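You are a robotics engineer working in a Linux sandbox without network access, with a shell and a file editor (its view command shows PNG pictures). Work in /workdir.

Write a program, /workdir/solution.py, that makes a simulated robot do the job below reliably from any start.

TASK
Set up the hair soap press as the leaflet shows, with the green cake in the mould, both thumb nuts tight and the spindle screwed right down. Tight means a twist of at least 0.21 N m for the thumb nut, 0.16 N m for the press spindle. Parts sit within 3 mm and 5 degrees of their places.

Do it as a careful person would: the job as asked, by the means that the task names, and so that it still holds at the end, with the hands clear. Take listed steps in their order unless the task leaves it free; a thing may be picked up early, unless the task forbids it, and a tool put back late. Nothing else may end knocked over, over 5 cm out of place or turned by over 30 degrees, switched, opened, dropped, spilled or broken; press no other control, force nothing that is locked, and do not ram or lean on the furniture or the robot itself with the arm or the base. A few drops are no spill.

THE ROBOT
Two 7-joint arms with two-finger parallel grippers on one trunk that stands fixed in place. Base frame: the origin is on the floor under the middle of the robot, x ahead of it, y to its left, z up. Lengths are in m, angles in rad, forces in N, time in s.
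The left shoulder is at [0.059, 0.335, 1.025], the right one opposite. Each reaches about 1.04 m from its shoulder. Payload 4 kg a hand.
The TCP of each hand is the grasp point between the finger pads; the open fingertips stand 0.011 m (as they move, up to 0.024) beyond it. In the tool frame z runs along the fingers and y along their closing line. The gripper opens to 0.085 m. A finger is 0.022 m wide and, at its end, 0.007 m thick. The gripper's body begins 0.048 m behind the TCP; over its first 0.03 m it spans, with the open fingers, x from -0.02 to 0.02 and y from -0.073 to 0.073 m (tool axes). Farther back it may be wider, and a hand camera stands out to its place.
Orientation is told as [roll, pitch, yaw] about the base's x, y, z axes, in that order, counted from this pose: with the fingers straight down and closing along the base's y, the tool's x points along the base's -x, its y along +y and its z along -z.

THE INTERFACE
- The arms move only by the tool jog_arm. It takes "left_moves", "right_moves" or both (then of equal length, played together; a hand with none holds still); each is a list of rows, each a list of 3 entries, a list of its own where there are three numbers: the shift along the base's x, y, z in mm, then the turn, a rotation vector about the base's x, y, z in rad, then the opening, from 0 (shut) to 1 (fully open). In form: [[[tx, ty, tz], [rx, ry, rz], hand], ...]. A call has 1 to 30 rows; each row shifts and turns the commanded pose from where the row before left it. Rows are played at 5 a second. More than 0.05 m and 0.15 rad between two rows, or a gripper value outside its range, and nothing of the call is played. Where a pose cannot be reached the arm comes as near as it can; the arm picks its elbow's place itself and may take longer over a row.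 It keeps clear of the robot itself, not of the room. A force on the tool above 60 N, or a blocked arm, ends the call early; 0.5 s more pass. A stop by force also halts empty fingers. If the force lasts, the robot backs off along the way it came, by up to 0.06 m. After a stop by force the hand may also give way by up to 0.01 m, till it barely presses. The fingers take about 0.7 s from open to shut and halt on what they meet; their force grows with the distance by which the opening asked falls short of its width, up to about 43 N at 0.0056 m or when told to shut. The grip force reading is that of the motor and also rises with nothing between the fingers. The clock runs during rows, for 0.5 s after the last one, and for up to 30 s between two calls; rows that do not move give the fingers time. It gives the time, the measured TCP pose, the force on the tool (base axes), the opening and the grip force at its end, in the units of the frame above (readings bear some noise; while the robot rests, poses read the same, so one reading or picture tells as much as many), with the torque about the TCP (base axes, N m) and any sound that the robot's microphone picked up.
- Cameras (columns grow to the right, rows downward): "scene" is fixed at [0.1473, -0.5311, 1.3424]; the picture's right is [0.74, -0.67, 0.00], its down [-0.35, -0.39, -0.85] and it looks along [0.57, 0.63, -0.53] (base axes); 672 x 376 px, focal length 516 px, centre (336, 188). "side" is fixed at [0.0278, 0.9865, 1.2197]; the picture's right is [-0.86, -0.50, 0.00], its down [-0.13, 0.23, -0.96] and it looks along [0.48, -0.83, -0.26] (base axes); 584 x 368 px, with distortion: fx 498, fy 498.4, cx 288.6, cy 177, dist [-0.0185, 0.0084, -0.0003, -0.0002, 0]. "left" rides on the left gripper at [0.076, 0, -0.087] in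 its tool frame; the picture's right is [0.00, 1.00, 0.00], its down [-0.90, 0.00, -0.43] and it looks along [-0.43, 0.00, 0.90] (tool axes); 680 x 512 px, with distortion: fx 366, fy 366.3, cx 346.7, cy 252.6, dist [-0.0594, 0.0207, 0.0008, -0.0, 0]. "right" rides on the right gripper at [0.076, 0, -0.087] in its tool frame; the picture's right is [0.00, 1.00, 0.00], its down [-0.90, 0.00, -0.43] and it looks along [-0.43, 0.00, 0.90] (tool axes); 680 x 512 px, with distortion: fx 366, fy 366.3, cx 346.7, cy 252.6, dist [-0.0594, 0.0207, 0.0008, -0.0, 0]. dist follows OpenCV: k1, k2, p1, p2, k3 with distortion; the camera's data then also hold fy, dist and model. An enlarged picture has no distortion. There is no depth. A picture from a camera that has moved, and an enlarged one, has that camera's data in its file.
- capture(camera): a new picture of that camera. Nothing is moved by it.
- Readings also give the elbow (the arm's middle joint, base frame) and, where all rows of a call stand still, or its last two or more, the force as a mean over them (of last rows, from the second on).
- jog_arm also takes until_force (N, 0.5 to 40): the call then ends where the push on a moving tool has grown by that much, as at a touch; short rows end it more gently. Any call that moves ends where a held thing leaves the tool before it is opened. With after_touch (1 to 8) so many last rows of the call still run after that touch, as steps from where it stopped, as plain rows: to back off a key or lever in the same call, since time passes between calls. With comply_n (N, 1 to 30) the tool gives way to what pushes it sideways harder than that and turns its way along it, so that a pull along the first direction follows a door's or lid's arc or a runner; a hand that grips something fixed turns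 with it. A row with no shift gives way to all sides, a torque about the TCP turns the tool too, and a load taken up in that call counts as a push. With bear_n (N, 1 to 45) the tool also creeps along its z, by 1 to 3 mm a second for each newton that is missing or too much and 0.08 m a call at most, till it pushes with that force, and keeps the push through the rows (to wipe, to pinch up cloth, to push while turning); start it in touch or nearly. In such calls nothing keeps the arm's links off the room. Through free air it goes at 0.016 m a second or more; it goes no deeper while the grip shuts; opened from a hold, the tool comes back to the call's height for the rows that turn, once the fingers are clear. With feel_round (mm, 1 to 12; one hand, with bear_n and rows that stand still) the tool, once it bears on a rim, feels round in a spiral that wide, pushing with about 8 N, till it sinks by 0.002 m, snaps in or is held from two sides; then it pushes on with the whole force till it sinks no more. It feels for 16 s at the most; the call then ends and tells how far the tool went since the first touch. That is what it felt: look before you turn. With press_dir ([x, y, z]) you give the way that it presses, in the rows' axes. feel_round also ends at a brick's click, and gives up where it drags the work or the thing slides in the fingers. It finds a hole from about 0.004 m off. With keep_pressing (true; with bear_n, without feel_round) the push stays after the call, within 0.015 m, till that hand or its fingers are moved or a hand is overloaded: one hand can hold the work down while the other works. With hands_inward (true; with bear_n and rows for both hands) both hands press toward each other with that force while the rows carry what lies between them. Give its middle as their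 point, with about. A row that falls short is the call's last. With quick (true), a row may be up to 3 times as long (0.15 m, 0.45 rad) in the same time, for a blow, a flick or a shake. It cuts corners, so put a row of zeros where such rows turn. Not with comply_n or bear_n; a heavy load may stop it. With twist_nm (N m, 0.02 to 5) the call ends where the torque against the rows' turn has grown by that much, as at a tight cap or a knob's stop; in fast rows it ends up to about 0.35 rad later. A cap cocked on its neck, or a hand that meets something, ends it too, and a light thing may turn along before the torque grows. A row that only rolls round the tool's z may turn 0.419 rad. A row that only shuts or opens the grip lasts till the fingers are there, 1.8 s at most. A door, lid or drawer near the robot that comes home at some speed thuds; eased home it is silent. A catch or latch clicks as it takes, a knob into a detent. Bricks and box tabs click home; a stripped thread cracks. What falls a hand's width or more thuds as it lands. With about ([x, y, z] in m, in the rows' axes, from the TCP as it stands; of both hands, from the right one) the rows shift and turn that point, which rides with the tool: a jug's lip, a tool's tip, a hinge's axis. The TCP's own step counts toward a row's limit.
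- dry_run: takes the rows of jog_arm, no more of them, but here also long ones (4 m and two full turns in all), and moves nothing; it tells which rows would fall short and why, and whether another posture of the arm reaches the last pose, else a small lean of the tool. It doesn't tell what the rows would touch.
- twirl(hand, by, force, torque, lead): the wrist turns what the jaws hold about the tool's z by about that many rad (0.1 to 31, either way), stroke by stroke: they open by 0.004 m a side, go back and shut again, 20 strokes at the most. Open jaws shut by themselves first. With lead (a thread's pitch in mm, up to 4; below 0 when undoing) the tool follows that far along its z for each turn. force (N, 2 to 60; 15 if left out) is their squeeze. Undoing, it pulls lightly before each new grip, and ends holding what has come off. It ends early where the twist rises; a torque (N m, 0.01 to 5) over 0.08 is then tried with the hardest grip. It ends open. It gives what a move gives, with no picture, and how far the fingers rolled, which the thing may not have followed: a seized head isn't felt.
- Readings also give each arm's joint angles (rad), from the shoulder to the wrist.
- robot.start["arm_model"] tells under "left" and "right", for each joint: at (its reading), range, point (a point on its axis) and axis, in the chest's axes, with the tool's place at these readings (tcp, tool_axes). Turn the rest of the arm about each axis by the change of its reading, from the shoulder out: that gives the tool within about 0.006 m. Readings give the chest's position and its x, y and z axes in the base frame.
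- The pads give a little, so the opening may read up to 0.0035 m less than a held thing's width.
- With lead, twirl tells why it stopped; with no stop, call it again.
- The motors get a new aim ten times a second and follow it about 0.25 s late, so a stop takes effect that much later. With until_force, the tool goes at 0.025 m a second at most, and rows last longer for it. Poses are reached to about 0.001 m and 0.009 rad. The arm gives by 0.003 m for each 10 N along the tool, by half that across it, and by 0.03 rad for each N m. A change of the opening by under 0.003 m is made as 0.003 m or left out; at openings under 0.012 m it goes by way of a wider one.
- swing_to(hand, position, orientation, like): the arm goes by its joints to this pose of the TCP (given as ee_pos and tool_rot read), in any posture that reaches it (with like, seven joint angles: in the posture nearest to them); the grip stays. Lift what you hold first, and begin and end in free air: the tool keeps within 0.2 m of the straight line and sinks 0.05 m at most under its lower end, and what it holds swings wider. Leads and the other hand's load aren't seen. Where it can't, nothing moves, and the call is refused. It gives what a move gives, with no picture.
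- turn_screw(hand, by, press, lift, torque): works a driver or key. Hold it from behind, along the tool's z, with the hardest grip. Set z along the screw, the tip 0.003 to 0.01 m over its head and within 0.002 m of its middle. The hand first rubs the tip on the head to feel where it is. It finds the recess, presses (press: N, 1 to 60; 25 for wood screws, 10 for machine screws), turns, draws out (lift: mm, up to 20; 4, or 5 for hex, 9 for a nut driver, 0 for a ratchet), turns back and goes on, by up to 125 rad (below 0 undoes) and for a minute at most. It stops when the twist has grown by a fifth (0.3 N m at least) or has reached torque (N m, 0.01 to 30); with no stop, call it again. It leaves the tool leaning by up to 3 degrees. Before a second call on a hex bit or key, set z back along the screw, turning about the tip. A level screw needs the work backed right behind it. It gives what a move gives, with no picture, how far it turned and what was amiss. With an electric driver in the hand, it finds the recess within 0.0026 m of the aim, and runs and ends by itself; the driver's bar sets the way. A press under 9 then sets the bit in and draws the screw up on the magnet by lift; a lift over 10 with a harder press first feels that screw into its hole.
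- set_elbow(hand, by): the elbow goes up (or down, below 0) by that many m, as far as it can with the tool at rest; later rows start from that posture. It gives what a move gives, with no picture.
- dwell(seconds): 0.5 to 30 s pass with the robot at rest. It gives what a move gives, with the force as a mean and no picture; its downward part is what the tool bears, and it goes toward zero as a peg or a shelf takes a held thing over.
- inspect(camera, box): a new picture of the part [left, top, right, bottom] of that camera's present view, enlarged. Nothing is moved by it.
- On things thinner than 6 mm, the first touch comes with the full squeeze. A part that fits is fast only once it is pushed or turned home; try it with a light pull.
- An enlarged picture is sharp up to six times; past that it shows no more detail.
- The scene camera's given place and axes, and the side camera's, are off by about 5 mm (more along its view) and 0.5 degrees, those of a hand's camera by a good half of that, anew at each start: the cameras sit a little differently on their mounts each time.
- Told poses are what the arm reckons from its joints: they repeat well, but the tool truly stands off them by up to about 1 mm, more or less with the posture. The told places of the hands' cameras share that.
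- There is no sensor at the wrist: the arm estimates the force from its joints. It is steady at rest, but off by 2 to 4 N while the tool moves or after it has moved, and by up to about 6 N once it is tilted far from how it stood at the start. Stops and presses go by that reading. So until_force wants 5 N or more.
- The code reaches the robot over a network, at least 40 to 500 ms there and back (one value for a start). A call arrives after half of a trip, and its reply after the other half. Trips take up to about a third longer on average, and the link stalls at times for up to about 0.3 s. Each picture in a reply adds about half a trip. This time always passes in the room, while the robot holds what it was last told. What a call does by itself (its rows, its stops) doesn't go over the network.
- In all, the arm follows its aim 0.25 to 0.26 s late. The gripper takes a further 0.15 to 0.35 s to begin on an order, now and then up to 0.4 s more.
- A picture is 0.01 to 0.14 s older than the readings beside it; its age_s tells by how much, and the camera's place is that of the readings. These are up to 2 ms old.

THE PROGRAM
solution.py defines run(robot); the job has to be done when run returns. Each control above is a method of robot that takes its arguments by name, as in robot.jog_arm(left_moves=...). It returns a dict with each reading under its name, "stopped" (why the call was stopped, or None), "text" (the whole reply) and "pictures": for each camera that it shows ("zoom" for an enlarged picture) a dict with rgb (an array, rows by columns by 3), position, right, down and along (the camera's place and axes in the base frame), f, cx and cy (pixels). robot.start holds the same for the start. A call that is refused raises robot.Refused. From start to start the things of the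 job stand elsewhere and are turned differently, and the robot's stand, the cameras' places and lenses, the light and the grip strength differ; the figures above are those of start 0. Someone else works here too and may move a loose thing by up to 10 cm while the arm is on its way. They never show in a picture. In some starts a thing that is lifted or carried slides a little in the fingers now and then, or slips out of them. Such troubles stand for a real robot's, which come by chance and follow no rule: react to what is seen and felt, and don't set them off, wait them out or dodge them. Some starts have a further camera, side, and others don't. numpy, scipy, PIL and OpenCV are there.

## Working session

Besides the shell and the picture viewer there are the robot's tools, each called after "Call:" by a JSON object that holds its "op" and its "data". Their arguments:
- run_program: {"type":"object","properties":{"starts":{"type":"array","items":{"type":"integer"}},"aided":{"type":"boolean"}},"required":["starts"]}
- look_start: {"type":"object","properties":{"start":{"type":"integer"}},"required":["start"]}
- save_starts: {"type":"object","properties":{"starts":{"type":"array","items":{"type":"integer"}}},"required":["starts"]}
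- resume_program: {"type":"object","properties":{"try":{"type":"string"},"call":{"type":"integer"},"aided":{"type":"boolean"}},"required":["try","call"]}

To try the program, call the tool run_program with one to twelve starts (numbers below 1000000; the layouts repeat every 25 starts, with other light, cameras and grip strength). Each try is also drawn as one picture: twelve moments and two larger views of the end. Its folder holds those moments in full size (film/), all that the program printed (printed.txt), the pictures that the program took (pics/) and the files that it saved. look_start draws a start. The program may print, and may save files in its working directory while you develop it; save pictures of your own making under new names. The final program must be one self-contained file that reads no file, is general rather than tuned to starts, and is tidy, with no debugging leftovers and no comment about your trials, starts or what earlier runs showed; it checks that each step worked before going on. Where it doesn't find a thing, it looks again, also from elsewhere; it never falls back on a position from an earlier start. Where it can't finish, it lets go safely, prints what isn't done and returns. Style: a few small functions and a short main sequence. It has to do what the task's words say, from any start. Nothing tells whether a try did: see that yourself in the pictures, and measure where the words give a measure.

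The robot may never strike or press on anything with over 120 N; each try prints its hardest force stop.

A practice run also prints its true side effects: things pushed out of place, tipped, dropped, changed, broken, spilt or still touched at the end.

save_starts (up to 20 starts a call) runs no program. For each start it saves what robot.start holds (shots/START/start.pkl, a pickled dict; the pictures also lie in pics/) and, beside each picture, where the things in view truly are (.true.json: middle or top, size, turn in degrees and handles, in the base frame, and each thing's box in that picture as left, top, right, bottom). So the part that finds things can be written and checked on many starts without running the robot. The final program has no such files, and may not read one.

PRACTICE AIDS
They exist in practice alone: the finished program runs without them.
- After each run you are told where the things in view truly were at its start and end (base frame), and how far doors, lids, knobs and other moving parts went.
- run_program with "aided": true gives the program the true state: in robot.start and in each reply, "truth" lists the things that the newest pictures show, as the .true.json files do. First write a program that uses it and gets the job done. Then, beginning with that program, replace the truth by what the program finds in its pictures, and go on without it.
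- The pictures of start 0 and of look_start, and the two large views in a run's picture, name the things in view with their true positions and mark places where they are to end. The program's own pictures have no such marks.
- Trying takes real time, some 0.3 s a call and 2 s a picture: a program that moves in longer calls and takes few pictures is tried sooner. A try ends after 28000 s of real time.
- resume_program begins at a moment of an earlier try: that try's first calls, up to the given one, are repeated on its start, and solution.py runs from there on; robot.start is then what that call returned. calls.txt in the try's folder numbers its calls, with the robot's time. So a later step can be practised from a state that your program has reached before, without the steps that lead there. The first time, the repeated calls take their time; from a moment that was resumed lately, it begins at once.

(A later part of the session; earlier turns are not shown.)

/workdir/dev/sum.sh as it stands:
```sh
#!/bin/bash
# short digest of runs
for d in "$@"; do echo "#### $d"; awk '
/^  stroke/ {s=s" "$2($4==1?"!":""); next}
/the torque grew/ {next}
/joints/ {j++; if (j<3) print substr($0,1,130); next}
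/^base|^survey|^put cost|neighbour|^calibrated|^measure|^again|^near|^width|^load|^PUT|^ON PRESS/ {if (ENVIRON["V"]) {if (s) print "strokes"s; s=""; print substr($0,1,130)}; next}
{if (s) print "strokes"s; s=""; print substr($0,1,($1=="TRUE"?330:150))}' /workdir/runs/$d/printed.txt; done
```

```bash
cd /workdir; ls; ls dev src; V=1 dev/sum.sh 040_start4 | tail -120
```

```text
dev
pics
runs
shots
solution.py
src
start0
tr.py
dev:
build.sh
dims.py
dims2.py
e1.py
e2.py
e3.py
e3b.py
ed.py
final.sh
fing.py
fing2.py
fitdims.py
hooks.py
lay.py
layouts.pkl
lib0.py
m.npy
mont.py
off.py
p1.py
p2.py
p3.py
p4.py
p5.py
p6.py
r1.py
r2.py
r3.py
r4.py
spindle_poses.pkl
sum.sh
syn.py
t1.py
t10.py
t11.py
t12.py
t13.py
t14.py
t15.py
t16.py
t17.py
t18.py
t19.py
t2.py
t20.py
t21.py
t22.py
t23.py
t24.py
t25.py
t26.py
t3.py
t4.py
t5.py
t6.py
t7.py
t8.py
t9.py
vis0.py
x1.py
x2.py
x3.py
x4.py
x5.py
x6.py
x7.py
x8.py
yaws.py

src:
a_head.py
b_shapes.py
c_vision.py
d_arm.py
e_plan.py
f_bench.py
g_job.py
width 0.0281 tool error [ 0.42 -0.07  0.14] grip 42.4
put cost 0.20 [ 0.   -0.    2.85]
load load 0.60 shift [-0.7   0.01  1.03] tilt [-0.4  -0.17 -0.  ] width 0.0281  TRUE [-1.65 -0.29  0.89] tilt 0 vs 0.4
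near press base 0.75 [721 136 811] tilt 0.0 err [ 3.4 -0.6  2.7] tilt 0 rel [-0.7 -1.5 -0. ] yaw 0.22
put cost 0.24 [ 0.33 -0.29 -6.8 ]
PUT False [-0.45 -0.06 -1.37] [-1.6 -0.3  0.5]
base press base 0.46 [720 136 810] tilt 0.0 err [ 1.1 -1.2  1.6] tilt 0 rel [-0.5  1.4 -1.2] yaw -0.68
ON PRESS thumb nut 0.64 [718 206 867] tilt 0.0 err [ 1.  -0.7 -0.4] tilt 0 rel [ 70.5   0.2 103.8] yaw 0.42
=== checkpoint 7t calls 221 time 520.7 real 382 cpu 113
strokes left lean 0 [ 59.07 -80.93]
base press base 0.43 [721 136 809] tilt 0.0 err [ 1.7 -1.3  0.7] tilt 0 rel [-0.1 -0.5 -0.9] yaw -0.03
strokes 140 140 140 140 140 140 140 82! 140 140 140 140 140 140 140 140 10! 5! 7! 1! 2! 2! 2!
base press base 0.49 [721 135 809] tilt 0.0 err [ 2.3 -0.6  0.7] tilt 0 rel [-0.3 -0.6 -0. ] yaw -0.24
ON PRESS thumb nut 0.65 [719 207 861] tilt 5.9 err [1.3 0.6 0.7] tilt 0 rel [71.9  0.2 98.9] yaw 0.47
=== checkpoint 7 calls 325 time 784.7 real 518 cpu 115
measure thumb nut 0.79 [667 -53 761] tilt 0.0 err [ 0.3 -0.4  0.4] tilt 0
  neighbour parts stand 0.77 [743 -42 765] tilt 0.0 err [ 0.6  0.7 -1.3] tilt 0
plan thumb nut cost 0.24 left grip 1 lean 12 [ -5.94 -10.43   2.67]
measure thumb nut 0.74 [669 -54 762] tilt 0.0 err [ 2.2 -1.1  0.6] tilt 0
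  neighbour parts stand 0.74 [744 -44 766] tilt 0.0 err [ 1.6 -0.6 -0.3] tilt 0
plan thumb nut cost 0.24 left grip 1 lean 12 [-6.87 -9.84 -2.64]
again 1.00 thumb nut 0.56 [668 -54 762] tilt 0.0 err [ 1.5 -0.9  0.6] tilt 0 rel [-0.1 -0.8  0. ] yaw 0.17
width 0.0281 tool error [ 0.58 -0.39  0.23] grip 42.6
put cost 0.00 [ -3.85 -11.37   3.21]
   [stop 344] stopped in row 5 (left hand): the held thing left the tool; the commanded pose is now the measured one
   [344 jog_arm] heard: thud
Trouble: the left arm was stopped on its way.
base press base 0.39 [721 137 809] tilt 0.0 err [2.3 0.5 0.8] tilt 0 rel [ 1.1 -0.   0.1] yaw 0.01
ON PRESS thumb nut 0.20 [721  69 860] tilt 14.3 err [   3.4 -137.3   -0.5] tilt 0 rel [-66.1   1.8  97.7] yaw 5.14
Trouble: the thumb nut is not on the press.
survey press base 0.20 [720 137 806] tilt 0.0 err [ 0.9  0.9 -1.5] tilt 0
survey thumb nut 0.65 [647 -91 761] tilt 0.0 err [ 1.3  1.2 -0.4] tilt 180
survey parts stand 0.72 [742 -44 766] tilt 0.0 err [-0.2 -1.   0. ] tilt 0
survey press spindle 0.21 [ 738 -110  774] tilt 89.1 err [-0.1 -1.  -0.5] tilt 90
survey shampoo bar 0.76 [ 637 -191  755] tilt 0.0 err [-0.5 -0.5 -0. ] tilt 0
survey hair oil carton 0.66 [ 757 -185  756] tilt 0.0 err [-0.8 -0.5 -0.1] tilt 0
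measure thumb nut 0.70 [647 -92 759] tilt 0.0 err [ 0.8  0.  -2.3] tilt 180
Trouble: no grip reaches both the thumb nut and its place.
base press base 0.49 [720 136 810] tilt 0.0 err [ 1.1 -0.1  2. ] tilt 0 rel [-1.  -0.3  3.5] yaw 0.69
ON PRESS thumb nut 0.21 [722  66 858] tilt 27.3 err [   4.5 -140.2   -2. ] tilt 0 rel [-72.3  -3.3  95.6] yaw 1.15
Trouble: the thumb nut is not on the press.
survey press base 0.18 [719 136 809] tilt 0.0 err [ 0.4 -0.1  0.8] tilt 0
survey thumb nut 0.73 [647 -92 759] tilt 0.0 err [ 1.4  0.  -1.7] tilt 180
survey parts stand 0.82 [742 -44 767] tilt 0.0 err [-0.1 -0.9  0.6] tilt 0
survey press spindle 0.23 [ 738 -110  775] tilt 89.8 err [-0.  -0.9 -0.1] tilt 90
survey shampoo bar 0.72 [ 637 -191  756] tilt 0.0 err [-1.1 -0.8  1.4] tilt 0
survey hair oil carton 0.69 [ 757 -186  757] tilt 0.0 err [-0.9 -0.8  0.8] tilt 0
measure thumb nut 0.73 [646 -92 758] tilt 0.0 err [ 0.2 -0.  -3.4] tilt 180
Trouble: no grip reaches both the thumb nut and its place.
base press base 0.47 [721 136 809] tilt 0.0 err [ 2.  -0.2  1.4] tilt 0 rel [-0.1 -1.6  0.6] yaw 0.66
ON PRESS thumb nut 0.18 [721  68 860] tilt 3.6 err [   3.1 -138.     0.1] tilt 0 rel [-67.6   2.   97.5] yaw -0.45
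Trouble: the thumb nut is not on the press.
survey press base 0.20 [720 137 810] tilt 0.0 err [1.  0.9 1.8] tilt 0
survey thumb nut 0.69 [648 -92 760] tilt 0.0 err [ 2.1  0.3 -1.5] tilt 180
survey parts stand 0.76 [745 -44 767] tilt 0.0 err [ 2.6 -0.8  0.9] tilt 0
survey press spindle 0.24 [ 738 -110  775] tilt 85.5 err [ 0.5 -0.8 -0.5] tilt 90
survey shampoo bar 0.76 [ 637 -191  755] tilt 0.0 err [-0.6 -0.8  0.3] tilt 0
survey hair oil carton 0.67 [ 757 -185  757] tilt 0.0 err [-1.2 -0.2  0.8] tilt 0
measure thumb nut 0.70 [646 -92 759] tilt 0.0 err [-0.  -0.3 -1.8] tilt 180
plan thumb nut cost 0.57 left grip 2 lean 24 [-12.86 -20.26   3.44]
measure thumb nut 0.71 [647 -93 759] tilt 0.0 err [ 1. -1. -2.] tilt 180
plan thumb nut cost 0.68 left grip 2 lean 24 [-14.84 -18.86  -2.39]
base press base 0.47 [720 136 811] tilt 0.0 err [1.2 0.  2.8] tilt 0 rel [-0.8 -0.2  1. ] yaw 0.32
again 1.00 thumb nut 0.71 [647 -92 759] tilt 0.0 err [ 1.5 -0.4 -2. ] tilt 180 rel [-0.1  0.8  0. ] yaw -0.00
width 0.0275 tool error [-0.5   0.78  0.87] grip 43.1
put cost 0.00 [ -7.66 -22.74   3.31]
load load 0.64 shift [-0.96  0.01  0.56] tilt [ 0.06 -3.63  0.03] width 0.0275  TRUE [-0.3   0.62 -2.04] tilt 180 vs 0.2
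put cost 0.00 [ -8.83 -26.18   3.43]
load load 0.69 shift [ 0.09 -0.01 -0.08] tilt [0.03 0.13 0.02] width 0.0275  TRUE [ 0.87  0.14 -2.58] tilt 177 vs 0.1
near press base 0.82 [720 137 811] tilt 0.0 err [1.1 0.6 2.8] tilt 0 rel [0.5 0.1 0. ] yaw -0.28
put cost 0.00 [ -8.95 -26.01   3.13]
PUT False [ 0.19  0.47 -0.7 ] [-0.8  1.   1.6]
base press base 0.46 [720 136 808] tilt 0.0 err [ 0.7 -0.3  0.5] tilt 0 rel [-0.9  0.4 -2.4] yaw 0.01
ON PRESS thumb nut 0.66 [721  67 860] tilt 0.0 err [ 1.4 -0.5 -0.4] tilt 180 rel [-69.2  -0.3  98. ] yaw 0.08
=== checkpoint 8t calls 450 time 1102.7 real 721 cpu 203
strokes left lean 24 [ 48.05 -91.95]
base press base 0.47 [719 136 809] tilt 0.0 err [0.5 0.1 1.4] tilt 0 rel [0.4 0.2 1. ] yaw 0.14
   [stop 458] stopped in row 2 (left hand): the held thing left the tool; the commanded pose is now the measured one
Trouble: the fingers did not close on the thumb nut.
survey press base 0.15 [720 136 809] tilt 0.0 err [0.7 0.4 1.4] tilt 0
survey parts stand 0.80 [742 -43 766] tilt 0.0 err [ 0.  -0.4  0.3] tilt 0
survey press spindle 0.22 [ 738 -110  775] tilt 89.7 err [ 0.4 -0.6 -0.5] tilt 90
survey shampoo bar 0.75 [ 637 -191  756] tilt 0.0 err [-0.5 -0.6  1. ] tilt 0
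survey hair oil carton 0.70 [ 757 -185  756] tilt 0.0 err [-0.7 -0.5  0.3] tilt 0
strokes left lean 12 [ 48.1 -91.9]
base press base 0.47 [721 136 810] tilt 0.0 err [2.  0.1 1.9] tilt 0 rel [-0.3 -1.3  0.4] yaw 0.38
Trouble: the fingers did not close on the thumb nut.
survey press base 0.17 [720 137 808] tilt 0.0 err [1.2 1.3 0.2] tilt 0
survey parts stand 0.75 [742 -44 766] tilt 0.0 err [ 0.  -0.7  0.5] tilt 0
survey press spindle 0.23 [ 738 -110  776] tilt 86.1 err [-0.3 -0.7  0.8] tilt 90
survey shampoo bar 0.76 [ 638 -191  754] tilt 0.0 err [ 0.4 -0.6 -0.8] tilt 0
survey hair oil carton 0.66 [ 758 -185  756] tilt 0.0 err [-0.4 -0.2 -0.3] tilt 0
strokes left lean 36 [ 48.18 -91.82]
base press base 0.48 [720 136 810] tilt 0.0 err [ 1.  -0.1  2.3] tilt 0 rel [-1.4  0.2  2.1] yaw 0.29
Trouble: the fingers did not close on the thumb nut.
survey press base 0.15 [720 136 808] tilt 0.0 err [ 0.7  0.1 -0.2] tilt 0
survey parts stand 0.81 [742 -44 767] tilt 0.0 err [-0.5 -1.3  0.9] tilt 0
survey press spindle 0.23 [ 737 -111  775] tilt 89.5 err [-0.8 -1.8  0.4] tilt 90
survey shampoo bar 0.74 [ 637 -191  756] tilt 0.0 err [-1.2 -1.2  1.3] tilt 0
survey hair oil carton 0.70 [ 757 -186  757] tilt 0.0 err [-1.3 -1.1  0.8] tilt 0
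strokes left lean 24 [ 48.08 -91.92]
base press base 0.48 [721 136 809] tilt 0.0 err [1.9 0.4 1.2] tilt 0 rel [ 0.2 -1.2  1.4] yaw 0.36
   [stop 533] stopped in row 2 (left hand): the held thing left the tool; the commanded pose is now the measured one
Trouble: the fingers did not close on the thumb nut.
survey press base 0.18 [719 137 810] tilt 0.0 err [0.4 0.7 2.2] tilt 0
survey parts stand 0.77 [744 -44 768] tilt 0.0 err [ 1.7 -1.   1.6] tilt 0
survey press spindle 0.25 [ 738 -110  776] tilt 89.5 err [-0.1 -0.9  0.5] tilt 90
survey shampoo bar 0.76 [ 638 -191  755] tilt 0.0 err [-0.4 -0.7  0.3] tilt 0
survey hair oil carton 0.69 [ 757 -185  756] tilt 0.0 err [-0.9 -0.4  0.4] tilt 0
strokes right lean 24 [ 81.37 -18.63]
base press base 0.44 [719 137 808] tilt 0.0 err [0.1 0.7 0.1] tilt 0 rel [ 0.   0.3 -2. ] yaw -0.00
   [stop 558] stopped in row 2 (right hand): the held thing left the tool; the commanded pose is now the measured one
Trouble: the fingers did not close on the thumb nut.
survey press base 0.15 [720 135 808] tilt 0.0 err [ 0.7 -0.6 -0.2] tilt 0
survey parts stand 0.80 [742 -44 767] tilt 0.0 err [-0.1 -0.9  0.8] tilt 0
survey press spindle 0.24 [ 738 -110  777] tilt 86.6 err [-0.4 -1.1  1.6] tilt 90
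survey shampoo bar 0.75 [ 637 -191  757] tilt 0.0 err [-0.8 -0.8  1.9] tilt 0
survey hair oil carton 0.70 [ 757 -186  757] tilt 0.0 err [-1.1 -0.8  1.2] tilt 0
Stopped: the thumb nut is not tight. Not done: thumb nut, press spindle.
=== checkpoint 8 calls 577 time 1480.2 real 999 cpu 327
```

```bash
cd /workdir; cat src/d_arm.py; cat src/g_job.py
```

```text
# ---------------------------------------------------------------- the arms

WIDEST, HAND_LENGTH, WRIST_REACH = 0.085, 0.3095, 0.727
CAMERA = Pose((0.076, 0, -0.087), turn(y=-25.5 * DEG) @ turn(z=90 * DEG))
TOOL_AT_ZERO = np.diag([-1.0, 1.0, -1.0])
EASY_POSTURE = [-0.3, 0.6, -0.6, 1.5, 0.4, 1.2, 0.0]


def skin(low, high, step):
    points = grid(*(np.linspace(a, b, int((b - a) / step) + 2) for a, b in zip(low, high)))
    return points[((points == low) | (points == high)).any(1)]


@lru_cache(None)
def hand_points(opening):
    """Points on the outside of the hand, in the tool frame."""
    inner, tip = opening / 2 / MM, fingertip(opening) / MM
    half = np.vstack([skin((-11, inner, tip - 32), (11, inner + 7.5, tip), 4),
                      skin((-14, inner, -50), (14, inner + 22, tip - 32), 8),
                      skin((-20, 0, -90), (20, 73, -48), 8), skin((-55, 0, -125), (38, 38, -85), 10),
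                      skin((38, 0, -125), (100, 17, -78), 10), skin((-45, 0, -175), (85, 45, -125), 20),
                      skin((-50, 0, -330), (50, 50, -175), 30)])
    return np.vstack([half, half * (1, -1, 1)]) * MM


def aimed(point, distance, heading, lean):
    """The tool pose whose camera looks at the point from that distance."""
    R = hand_axes(heading, lean)
    return Pose(point - R @ (CAMERA @ (UP * distance)), R)


class Arm:
    """One arm with its tool pose as read and as commanded (aim), its camera and its load (posed in the tool frame)."""

    def __init__(self, robot, side):
        self.robot, self.side = robot, side
        self.sign = 1 if side == "left" else -1
        chest = Pose(robot.start["chest position"], np.transpose(robot.start["chest axes"]))
        self.shoulder = chest @ robot.start["arm_model"][side]["point"][1]
        self.camera, self.opening, self.load, self.taken_at = CAMERA, WIDEST, None, None
        self.read(robot.start)
        self.aim = self.tool

    def read(self, reply):
        """Takes in the readings, and tells whether the call was stopped."""
        position, angles, self.width, self.force, self.torque = (
            np.array(reply[f"{self.side}_{name}"]) for name in ("ee_pos", "tool_rot", "grip_width", "force", "torque"))
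        self.tool = Pose(position, Rotation.from_euler("xyz", angles).as_matrix() @ TOOL_AT_ZERO)
        return bool(reply.get("stopped"))

    def bearing(self, point):
        return np.arctan2(*(point - self.shoulder)[1::-1])

    def spare_reach(self, tool):
        return WRIST_REACH - norm(tool.p - HAND_LENGTH * tool.axis - self.shoulder)

    def unfold(self, tool):
        """Position, swing from straight down and twist from the outward bearing: in these terms paths are straight."""
        swing = np.cross(-UP, tool.axis) / np.sinc(np.arccos(np.clip(-tool.axis[2], -0.99, 1)) / np.pi)
        return np.r_[tool.p, swing[:2], wrap(Pose(R=turn(*-swing) @ tool.R).yaw - self.bearing(tool.p))]

    def between(self, start, end, step):
        a, b = self.unfold(start), self.unfold(end)
        turning = norm((b - a)[3:5]) + abs(b - a)[5] + 2 * norm((b - a)[:2])
        return [Pose(k[:3], turn(*k[3:5]) @ hand_axes(k[5] + self.bearing(k[:3]), 0))
                for k in np.linspace(a, b, int(max(norm((b - a)[:3]) / step, turning / 0.135)) + 2)[1:]]

    def play(self, poses, **stops):
        """Goes through the poses, and tells whether something stopped the hand."""
        rows = [[((b.p - a.p) / MM).tolist(), rotation_between(a.R, b.R).tolist(), self.opening / WIDEST]
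                for a, b in zip([self.aim] + poses, poses)]
        stopped = any(self.read(self.robot.jog_arm(**{f"{self.side}_moves": rows[first:first + 30]}, **stops))
                      for first in range(0, len(rows), 30))
        self.aim = self.tool if stopped else poses[-1]
        return stopped

    def follow(self, poses, **stops):
        """Goes through the poses in free air, and sees that it arrives."""
        watch(self, poses)  # dev
        if self.play(poses + poses[-1:], **stops):
            raise Trouble(f"the {self.side} arm was stopped on its way")
        shift, twist = self.tool.p - self.aim.p, rotation_between(self.aim.R, self.tool.R)
        trust = np.clip(norm(shift) / 0.003, 0.3, 1)
        self.aim = Pose(self.aim.p + trust * shift, turn(*trust * twist) @ self.aim.R)
        if norm(shift) > 0.012 or norm(twist) > 5 * DEG:
            raise Trouble(f"the {self.side} arm fell short")

    def move(self, *goals, step=0.035, **stops):
        self.follow([pose for a, b in zip((self.aim,) + goals, goals) for pose in self.between(a, b, step)], **stops)

    def lower(self, height, force):
        """Lowers the tool slowly to that height, and tells whether it met something."""
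        return self.play(self.between(self.aim, self.aim + UP * (height - self.aim.p[2]), 0.002), until_force=force)

    def feel_down(self):
        """Bears down lightly, and feels round till the load sinks into its place."""
        self.play([self.aim] * 2, bear_n=8, feel_round=4, press_dir=[0, 0, -1])
        self.aim = self.tool

    def grip(self, opening):
        self.opening = float(min(opening, WIDEST))
        self.play([self.aim] * 2)

    def close(self, grip, part):
        self.grip(0)
        if abs(self.width - grip.width) > 0.004:
            raise Trouble(f"the fingers did not close on the {part.shape.name}")

    def raised(self, tool, ceiling):
        """The pose lifted till the hand and its load are above the ceiling."""
        points = np.vstack([hand_points(0.04), self.load.points]) if self.load else hand_points(0.04)
        return tool + UP * max(0.0, ceiling - (tool @ points)[:, 2].min())

    def travel(self, goal, ceiling):
        """Goes up above the ceiling, across, and carefully down to the goal."""
        top, end = self.raised(self.aim, ceiling), self.raised(goal, ceiling)
        self.move(top, *(self.raised(pose, ceiling) for pose in self.between(top, end, 0.03)))
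        if end.p[2] > goal.p[2] + MM:
            self.move(goal, step=0.005, until_force=8)

    def swing(self, goal, ceiling):
        """Goes to a pose high over the bench, ending in an easy posture."""
        self.opening = WIDEST
        with suppress(Trouble):
            self.move(self.raised(self.aim, ceiling + 0.06))
        angles = Rotation.from_matrix(goal.R @ TOOL_AT_ZERO).as_euler("xyz")
        try:
            self.read(self.robot.swing_to(hand=self.side, position=goal.p.tolist(), orientation=angles.tolist(),
                                          like=EASY_POSTURE))
            self.aim = self.tool
        except self.robot.Refused:
            self.travel(goal, ceiling)

    def view(self, box):
        picture = self.robot.inspect(camera=self.side, box=[int(k) for k in box])["pictures"]["zoom"]
        return View(picture, self.tool @ self.camera)

    def look(self, point, radius, at_load=False):
        """An enlarged picture of what lies within the radius of the point."""
        x, y, z = (self.tool @ self.camera).inv @ point
        centre = np.clip((345, 253) + 360 * np.array([x, y]) / z, (60, 45), (620, 467))
        half = max(45, 366 * radius / z) * np.array([4 / 3, 1])
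        view = self.view([*np.maximum(centre - half, 0), *np.minimum(centre + half, (680, 512))])
        view.block_out_hand(self.tool, self.width)
        if self.load and not at_load:
            view.block_out(self.tool @ self.load.pose @ (1.05 * self.load.shape.points))
        return view

    def calibrate(self):
        """Finds how the camera sits on the hand, from how it shows the open fingers."""
        views = [self.view(box) for box in ((110, 300, 290, 440), (410, 300, 590, 440))]
        camera, middle = views[0].camera, self.tool @ PADS.middle
        score, seen = best(locate(views, PADS, middle + camera.axis * depth, [self.tool.R], (6 * MM,) * 3, 1.5 * MM)
                           for depth in (-7 * MM, 0, 7 * MM))
        note("calibrated", self.side, score)  # dev
        if score > 0.6:
            self.camera = seen.inv @ camera


# ---------------------------------------------------------------- the job

# A part is centred at x (mm) of the one it goes on. Heights of its underside, in mm over the base's: where it first
# enters, where the hand lets go, where it then rests, and where it ends. A thread has a pitch (mm) and a twist (N m).
Step = namedtuple("Step", "shape on x enters let_go rests ends pitch twist", defaults=(0, 0))
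STEPS = (Step(DIE, BASE, 0, 14, 9, 9, 9),
         Step(RING, DIE, 0, 27, 17, 17, 17),
         Step(CAKE, RING, 0, 61, 55, 27, 27),
         Step(PISTON, RING, 0, 61, 49, 49, 49),
         Step(BRIDGE, BASE, 0, 108, 85, 85, 85),
         Step(NUT, BASE, POST, 108, 106.5, 106.5, 99, 1.25, 0.21),
         Step(NUT, BASE, -POST, 108, 106.5, 106.5, 99, 1.25, 0.21),
         Step(SPINDLE, BRIDGE, 0, 99, 91.5, 91, 81, 1.75, 0.16))
SPARE_TURNS = 5  # fingers that slip on a tight nut still draw it a little tighter
FIRM = 20 * DEG  # a stroke that the twist stops within this angle has met a part that no longer turns


def support(bench, step):
    return next(part for part in bench.press if part.shape is step.on)


def seat(bench, step, height):
    """The step's part as it would sit on the press at that height."""
    base = bench.press[0].pose
    x, y, _ = (base if step.shape is CAKE else support(bench, step).pose) @ (step.x * MM, 0, 0)
    return Thing(step.shape, Pose((x, y, base.p[2] + height * MM), turn(z=base.yaw)))


def sight_part(bench, arm, part):
    """Sees that the part still lies before the fingers, corrects its pose, and gives the correction."""
    view = arm.look(part.middle, part.shape.radius + 0.01)
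    view.screens = bench.neighbours(part) + bench.press
    score, pose = slide(view, part)
    log("again %.2f" % tinted([view], part.shape, pose)[0], Thing(part.shape, pose), score, part)  # dev
    show(view, Thing(part.shape, pose))  # dev
    keep("again", [view])  # dev
    if score * (0.4 + 0.6 * tinted([view], part.shape, pose)[0]) < 0.55 * part.shape.sure:
        raise Trouble(f"the {part.shape.name} has been moved")
    shift = (pose @ part.shape.middle - part.middle) * (score > 0.45)
    part.pose += shift
    return shift


def pick(bench, part, step):
    """Takes the part up with the arm that does it best."""
    seated, nearer = seat(bench, step, step.let_go), bench.nearer(part)
    bench.measure(nearer, part)
    arm, grip, take = plan_carry(bench, bench.arms, part, seated)
    if arm is not nearer:
        bench.measure(arm, part)
        arm, grip, take = plan_carry(bench, [arm], part, seated)
    if arm is not bench.gauge:
        bench.measure_press(arm)
    arm.opening, bench.way = grip.width + PLAY, (arm, grip)
    arm.travel(take + -STANDOFF * take.axis, bench.ceiling)
    take = take + sight_part(bench, arm, part)
    arm.move(take, step=0.004, until_force=7)
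    arm.close(grip, part)
    note("width", arm.width, "tool error", (arm.tool.p - take.p) / MM, "grip", DEV["last"][arm.side + "_grasp_force"])  # dev
    arm.load, arm.taken_at = Thing(part.shape, take.inv @ part.pose + (arm.tool.inv @ take.p) * (1, 0, 1)), arm.aim
    bench.loose.remove(part)
    arm.move(arm.aim + UP * 0.03, step=0.008)
    return arm, grip


def let_go(arm):
    """Opens the fingers a little, and draws them back."""
    arm.grip(max(arm.opening, arm.width + PLAY))
    arm.load, arm.aim = None, arm.tool
    arm.move(arm.aim + -STANDOFF * arm.aim.axis, step=0.008)


def sight_load(arm):
    """Corrects the pose of the load, which may have slid or swung between the pads."""
    shape, held = arm.load.shape, arm.tool @ arm.load.pose
    view = arm.look(held @ shape.middle, shape.radius + 0.012, at_load=True)
    keep("load", [view])  # dev
    score, pose = settle([view], shape, held, 2 * MM)
    swings = [turn(*angle * DEG * arm.tool.R[:, 1]) @ held.R for angle in range(-30, 31, 6)]
    score, pose = best([(score + 0.05, pose), locate([view], shape, held @ shape.middle, swings, (0.01,) * 3, 2 * MM)])
    load_log("load", arm, score, Thing(shape, arm.tool.inv @ pose))  # dev
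    show(view, Thing(shape, pose))  # dev
    if score < 0.8 * shape.sure:
        raise Trouble(f"the {shape.name} is not well in the hand")
    arm.load.pose = arm.tool.inv @ pose


def sight_seat(bench, arm, step):
    """Corrects the pose of the press by what the camera shows past the load."""
    part = support(bench, step)
    view = arm.look(seat(bench, step, step.enters).pose.p, step.shape.radius + 0.008)
    view.screens = bench.press[1:]
    score, pose = slide(view, part)
    log("near", Thing(part.shape, pose), score, part)  # dev
    show(view, Thing(part.shape, pose))  # dev
    keep("near", [view])  # dev
    if score < 0.35:
        raise Trouble("the press has been moved")
    bench.move_press(pose @ part.pose.inv @ bench.press[0].pose)


def line_up(bench, arm, grip, step):
    """Holds the load upright beside its place, looks at both, and gives the tool pose that seats it."""
    def put():
        cost, tool = easiest(bench, arm, seat(bench, step, step.let_go + 3), arm.load.pose.inv, grip.width)
        note("put cost %.2f" % cost, arm.unfold(tool)[3:] / DEG)  # dev
        if cost == np.inf:
            raise Trouble(f"the place of the {step.shape.name} is out of reach")
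        return tool + UP * -3 * MM

    for _ in range(3):
        tool = put()
        ahead = (tool.R[:, 0] * np.sign(tool.R[2, 0] + 0.02) + tool.axis) * (1, 1, 0)
        beside = tool + -ahead / norm(ahead) * (2 * step.shape.breadth + 0.01)
        arm.travel(arm.raised(beside, bench.ceiling), bench.ceiling)
        sight_load(arm)
        if (arm.tool @ arm.load.pose).tilt < DEG:
            break
    if step.shape is not SPINDLE:  # its knob hides the hole
        sight_seat(bench, arm, step)
    return put()


def insert(bench, arm, grip, step):
    """Brings the load over its place, lowers it till it sits, and lets go."""
    for _ in range(3):
        put = line_up(bench, arm, grip, step)
        above = put + UP * (step.enters - step.let_go + 6) * MM
        arm.travel(above, bench.ceiling)
        arm.lower(put.p[2] - MM, 6)
        note("PUT", bool(DEV["last"].get("stopped")), (arm.tool.p - put.p) / MM, arm.force)  # dev
        if arm.tool.p[2] - put.p[2] > 3 * MM:
            arm.feel_down()
            note("FELT", (arm.tool.p - put.p) / MM, arm.force)  # dev
        if arm.tool.p[2] - put.p[2] < 3 * MM:
            return let_go(arm)
        arm.move(arm.aim + UP * (above.p[2] - arm.aim.p[2]), step=0.004)
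    raise Trouble(f"the {step.shape.name} does not go in")


def carry(bench, step):
    """Takes the nearest part of the step's kind to its place."""
    if not bench.lying(step.shape):
        raise Trouble(f"the {step.shape.name} was not found")
    place = seat(bench, step, step.rests).middle
    part = min(bench.lying(step.shape), key=lambda part: norm(part.middle - place))
    insert(bench, *pick(bench, part, step), step)
    return True


def find_on_press(bench, step):
    """The step's part as it lies at its place on the press, well or badly."""
    views = bench.measure_press(bench.gauge or bench.nearer(bench.press[0]), seat(bench, step, step.rests))
    wanted = seat(bench, step, (step.rests + step.ends) / 2)
    spins = yaws(3, 60 * DEG) if step.shape is SPINDLE else [wanted.pose.R]
    score, pose = locate(views, step.shape, wanted.middle, spins, (0.004, 0.004, 0.006), 2 * MM)
    if score < 0.55:
        turns = [tilt @ spin for tilt in LEANING for spin in spins]
        askew = locate(views, step.shape, wanted.middle + UP * 0.02, turns, (0.012, 0.012, 0.02), 4 * MM)
        score, pose = best([(score, pose), askew])
    log("ON PRESS", Thing(step.shape, pose), score, bench.press[0])  # dev
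    show(views[1], Thing(step.shape, pose))  # dev
    if score < step.shape.sure or pose.p[2] < seat(bench, step, step.ends - 12).pose.p[2]:
        raise Trouble(f"the {step.shape.name} is not on the press")
    return Thing(step.shape, pose)


def free_hands(bench):
    """Sets what a hand still holds back where it was taken, and opens the fingers."""
    for arm in bench.arms:
        if arm.opening < WIDEST:
            arm.grip(arm.opening)
            with suppress(*bench.troubles):
                if arm.load and arm.width > 0.015:
                    with suppress(*bench.troubles):
                        arm.travel(arm.taken_at + UP * 0.015, bench.ceiling)
                    arm.lower(arm.taken_at.p[2] - 2 * MM, 6)
                let_go(arm)


def attempt(bench, action, *arguments):
    """The action's result; after trouble None, with the hands free again."""
    try:
        return action(bench, *arguments)
    except bench.troubles as trouble:
        print(f"Trouble: {trouble}.")
        bench.failures[bench.way] += 1
        bench.way = None
        free_hands(bench)


def mount(bench, step):
    """Gets the step's part into its place, and counts it to the press."""
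    for _ in range(10):
        placed = attempt(bench, carry, step)
        part, wanted = attempt(bench, find_on_press, step), seat(bench, step, step.rests)
        if part:
            off = part.middle - wanted.middle
            if norm(off[:2]) < 4 * MM and off[2] < 2.2 * MM and part.pose.tilt < 5 * DEG:
                return bench.press.append(Thing(step.shape, wanted.pose + off * (1, 1, 0)))
        if not (placed and part):
            attempt(bench, Bench.survey)
        if part and (placed or not bench.lying(step.shape)):
            bench.loose.append(part)
    raise Trouble(f"the {step.shape.name} is not in its place")


def stroke(arm, part, grip, headings, pitch, home, twist):
    """Turns the part clockwise over the headings, following it down to its home, till that twist; gives the angle."""
    def tool(heading):
        height = max(part.pose.p[2] - (headings[0] - heading) / (2 * np.pi) * pitch * MM, home.p[2])
        return Pose((*home.p[:2], height), turn(z=heading)) @ grip.pose

    def heading():
        return headings[0] + wrap((arm.aim @ grip.pose.inv).yaw - headings[0] + 1.5) - 1.5

    def arc(end):
        return [tool(k) for k in np.linspace(heading(), end, int(abs(end - heading()) / (7.5 * DEG)) + 2)[1:]]

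    arm.follow(arc(headings[0]))
    arm.close(grip, part)
    arm.play(arc(headings[1]), twist_nm=twist)
    note("  stroke %.0f stop %d at %.2f z %.1f" % ((headings[0] - heading()) / DEG, bool(DEV["last"].get("stopped")), twist, (part.pose.p[2] - home.p[2]) / MM), arm.force)  # dev
    part.pose = Pose((tool(heading()) @ grip.pose.inv).p)
    arm.grip(grip.width + PLAY)
    return headings[0] - heading()


def screw_down(bench, step):
    """Turns the last part till it goes no further, and tells whether it then holds the twist and is down."""
    part = bench.press[-1]
    arm, grip, headings = plan_strokes(bench, part, seat(bench, step, step.ends).pose)
    bench.way = arm, grip
    bench.measure_press(arm)
    home = seat(bench, step, step.ends).pose
    start = Pose((*home.p[:2], part.pose.p[2]), turn(z=headings[0])) @ grip.pose
    arm.opening = grip.width + PLAY
    arm.travel(start + -STANDOFF * start.axis, bench.ceiling)
    arm.move(start, step=0.004, until_force=7)
    turns, stops = (part.pose.p[2] - home.p[2]) / (step.pitch * MM) + SPARE_TURNS, 0
    while turns > 0 and stops < 3:
        turned = stroke(arm, part, grip, headings, step.pitch, home, step.twist + 0.2)
        turns, stops = turns - turned / (2 * np.pi), stops + 1 if turned < FIRM else 0
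    short = headings[0], headings[0] - 50 * DEG
    held = sum(stroke(arm, part, grip, short, step.pitch, home, step.twist) < FIRM for _ in range(4))
    let_go(arm)
    return held >= 2 and find_on_press(bench, step).middle[2] - seat(bench, step, step.ends).middle[2] < 4.5 * MM


def tighten(bench, step):
    for _ in range(5):
        tight = attempt(bench, screw_down, step)
        if tight:
            return
        if tight is None:
            attempt(bench, Bench.survey)
    raise Trouble(f"the {step.shape.name} is not tight")


def prepare(bench):
    for arm in bench.arms:
        arm.swing(bench.lookout(arm, *LOOKOUTS[0][0]), bench.ceiling)
        arm.calibrate()
    bench.survey()


def run(robot):
    robot = Spy(robot)  # dev
    bench, to_do = Bench(robot), list(STEPS)
    DEV["bench"] = bench  # dev
    try:
        prepare(bench)
        for step in STEPS:
            checkpoint(bench, robot)  # dev
            mount(bench, step)
            if step.pitch:
                checkpoint(bench, robot, "t")  # dev
                tighten(bench, step)
            to_do.remove(step)
    except bench.troubles as trouble:
        print(f"Stopped: {trouble}. Not done: {', '.join(step.shape.name for step in to_do)}.")
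    for arm in bench.arms:
        attempt(bench, Bench.park, arm)
    checkpoint(bench, robot)  # dev
```

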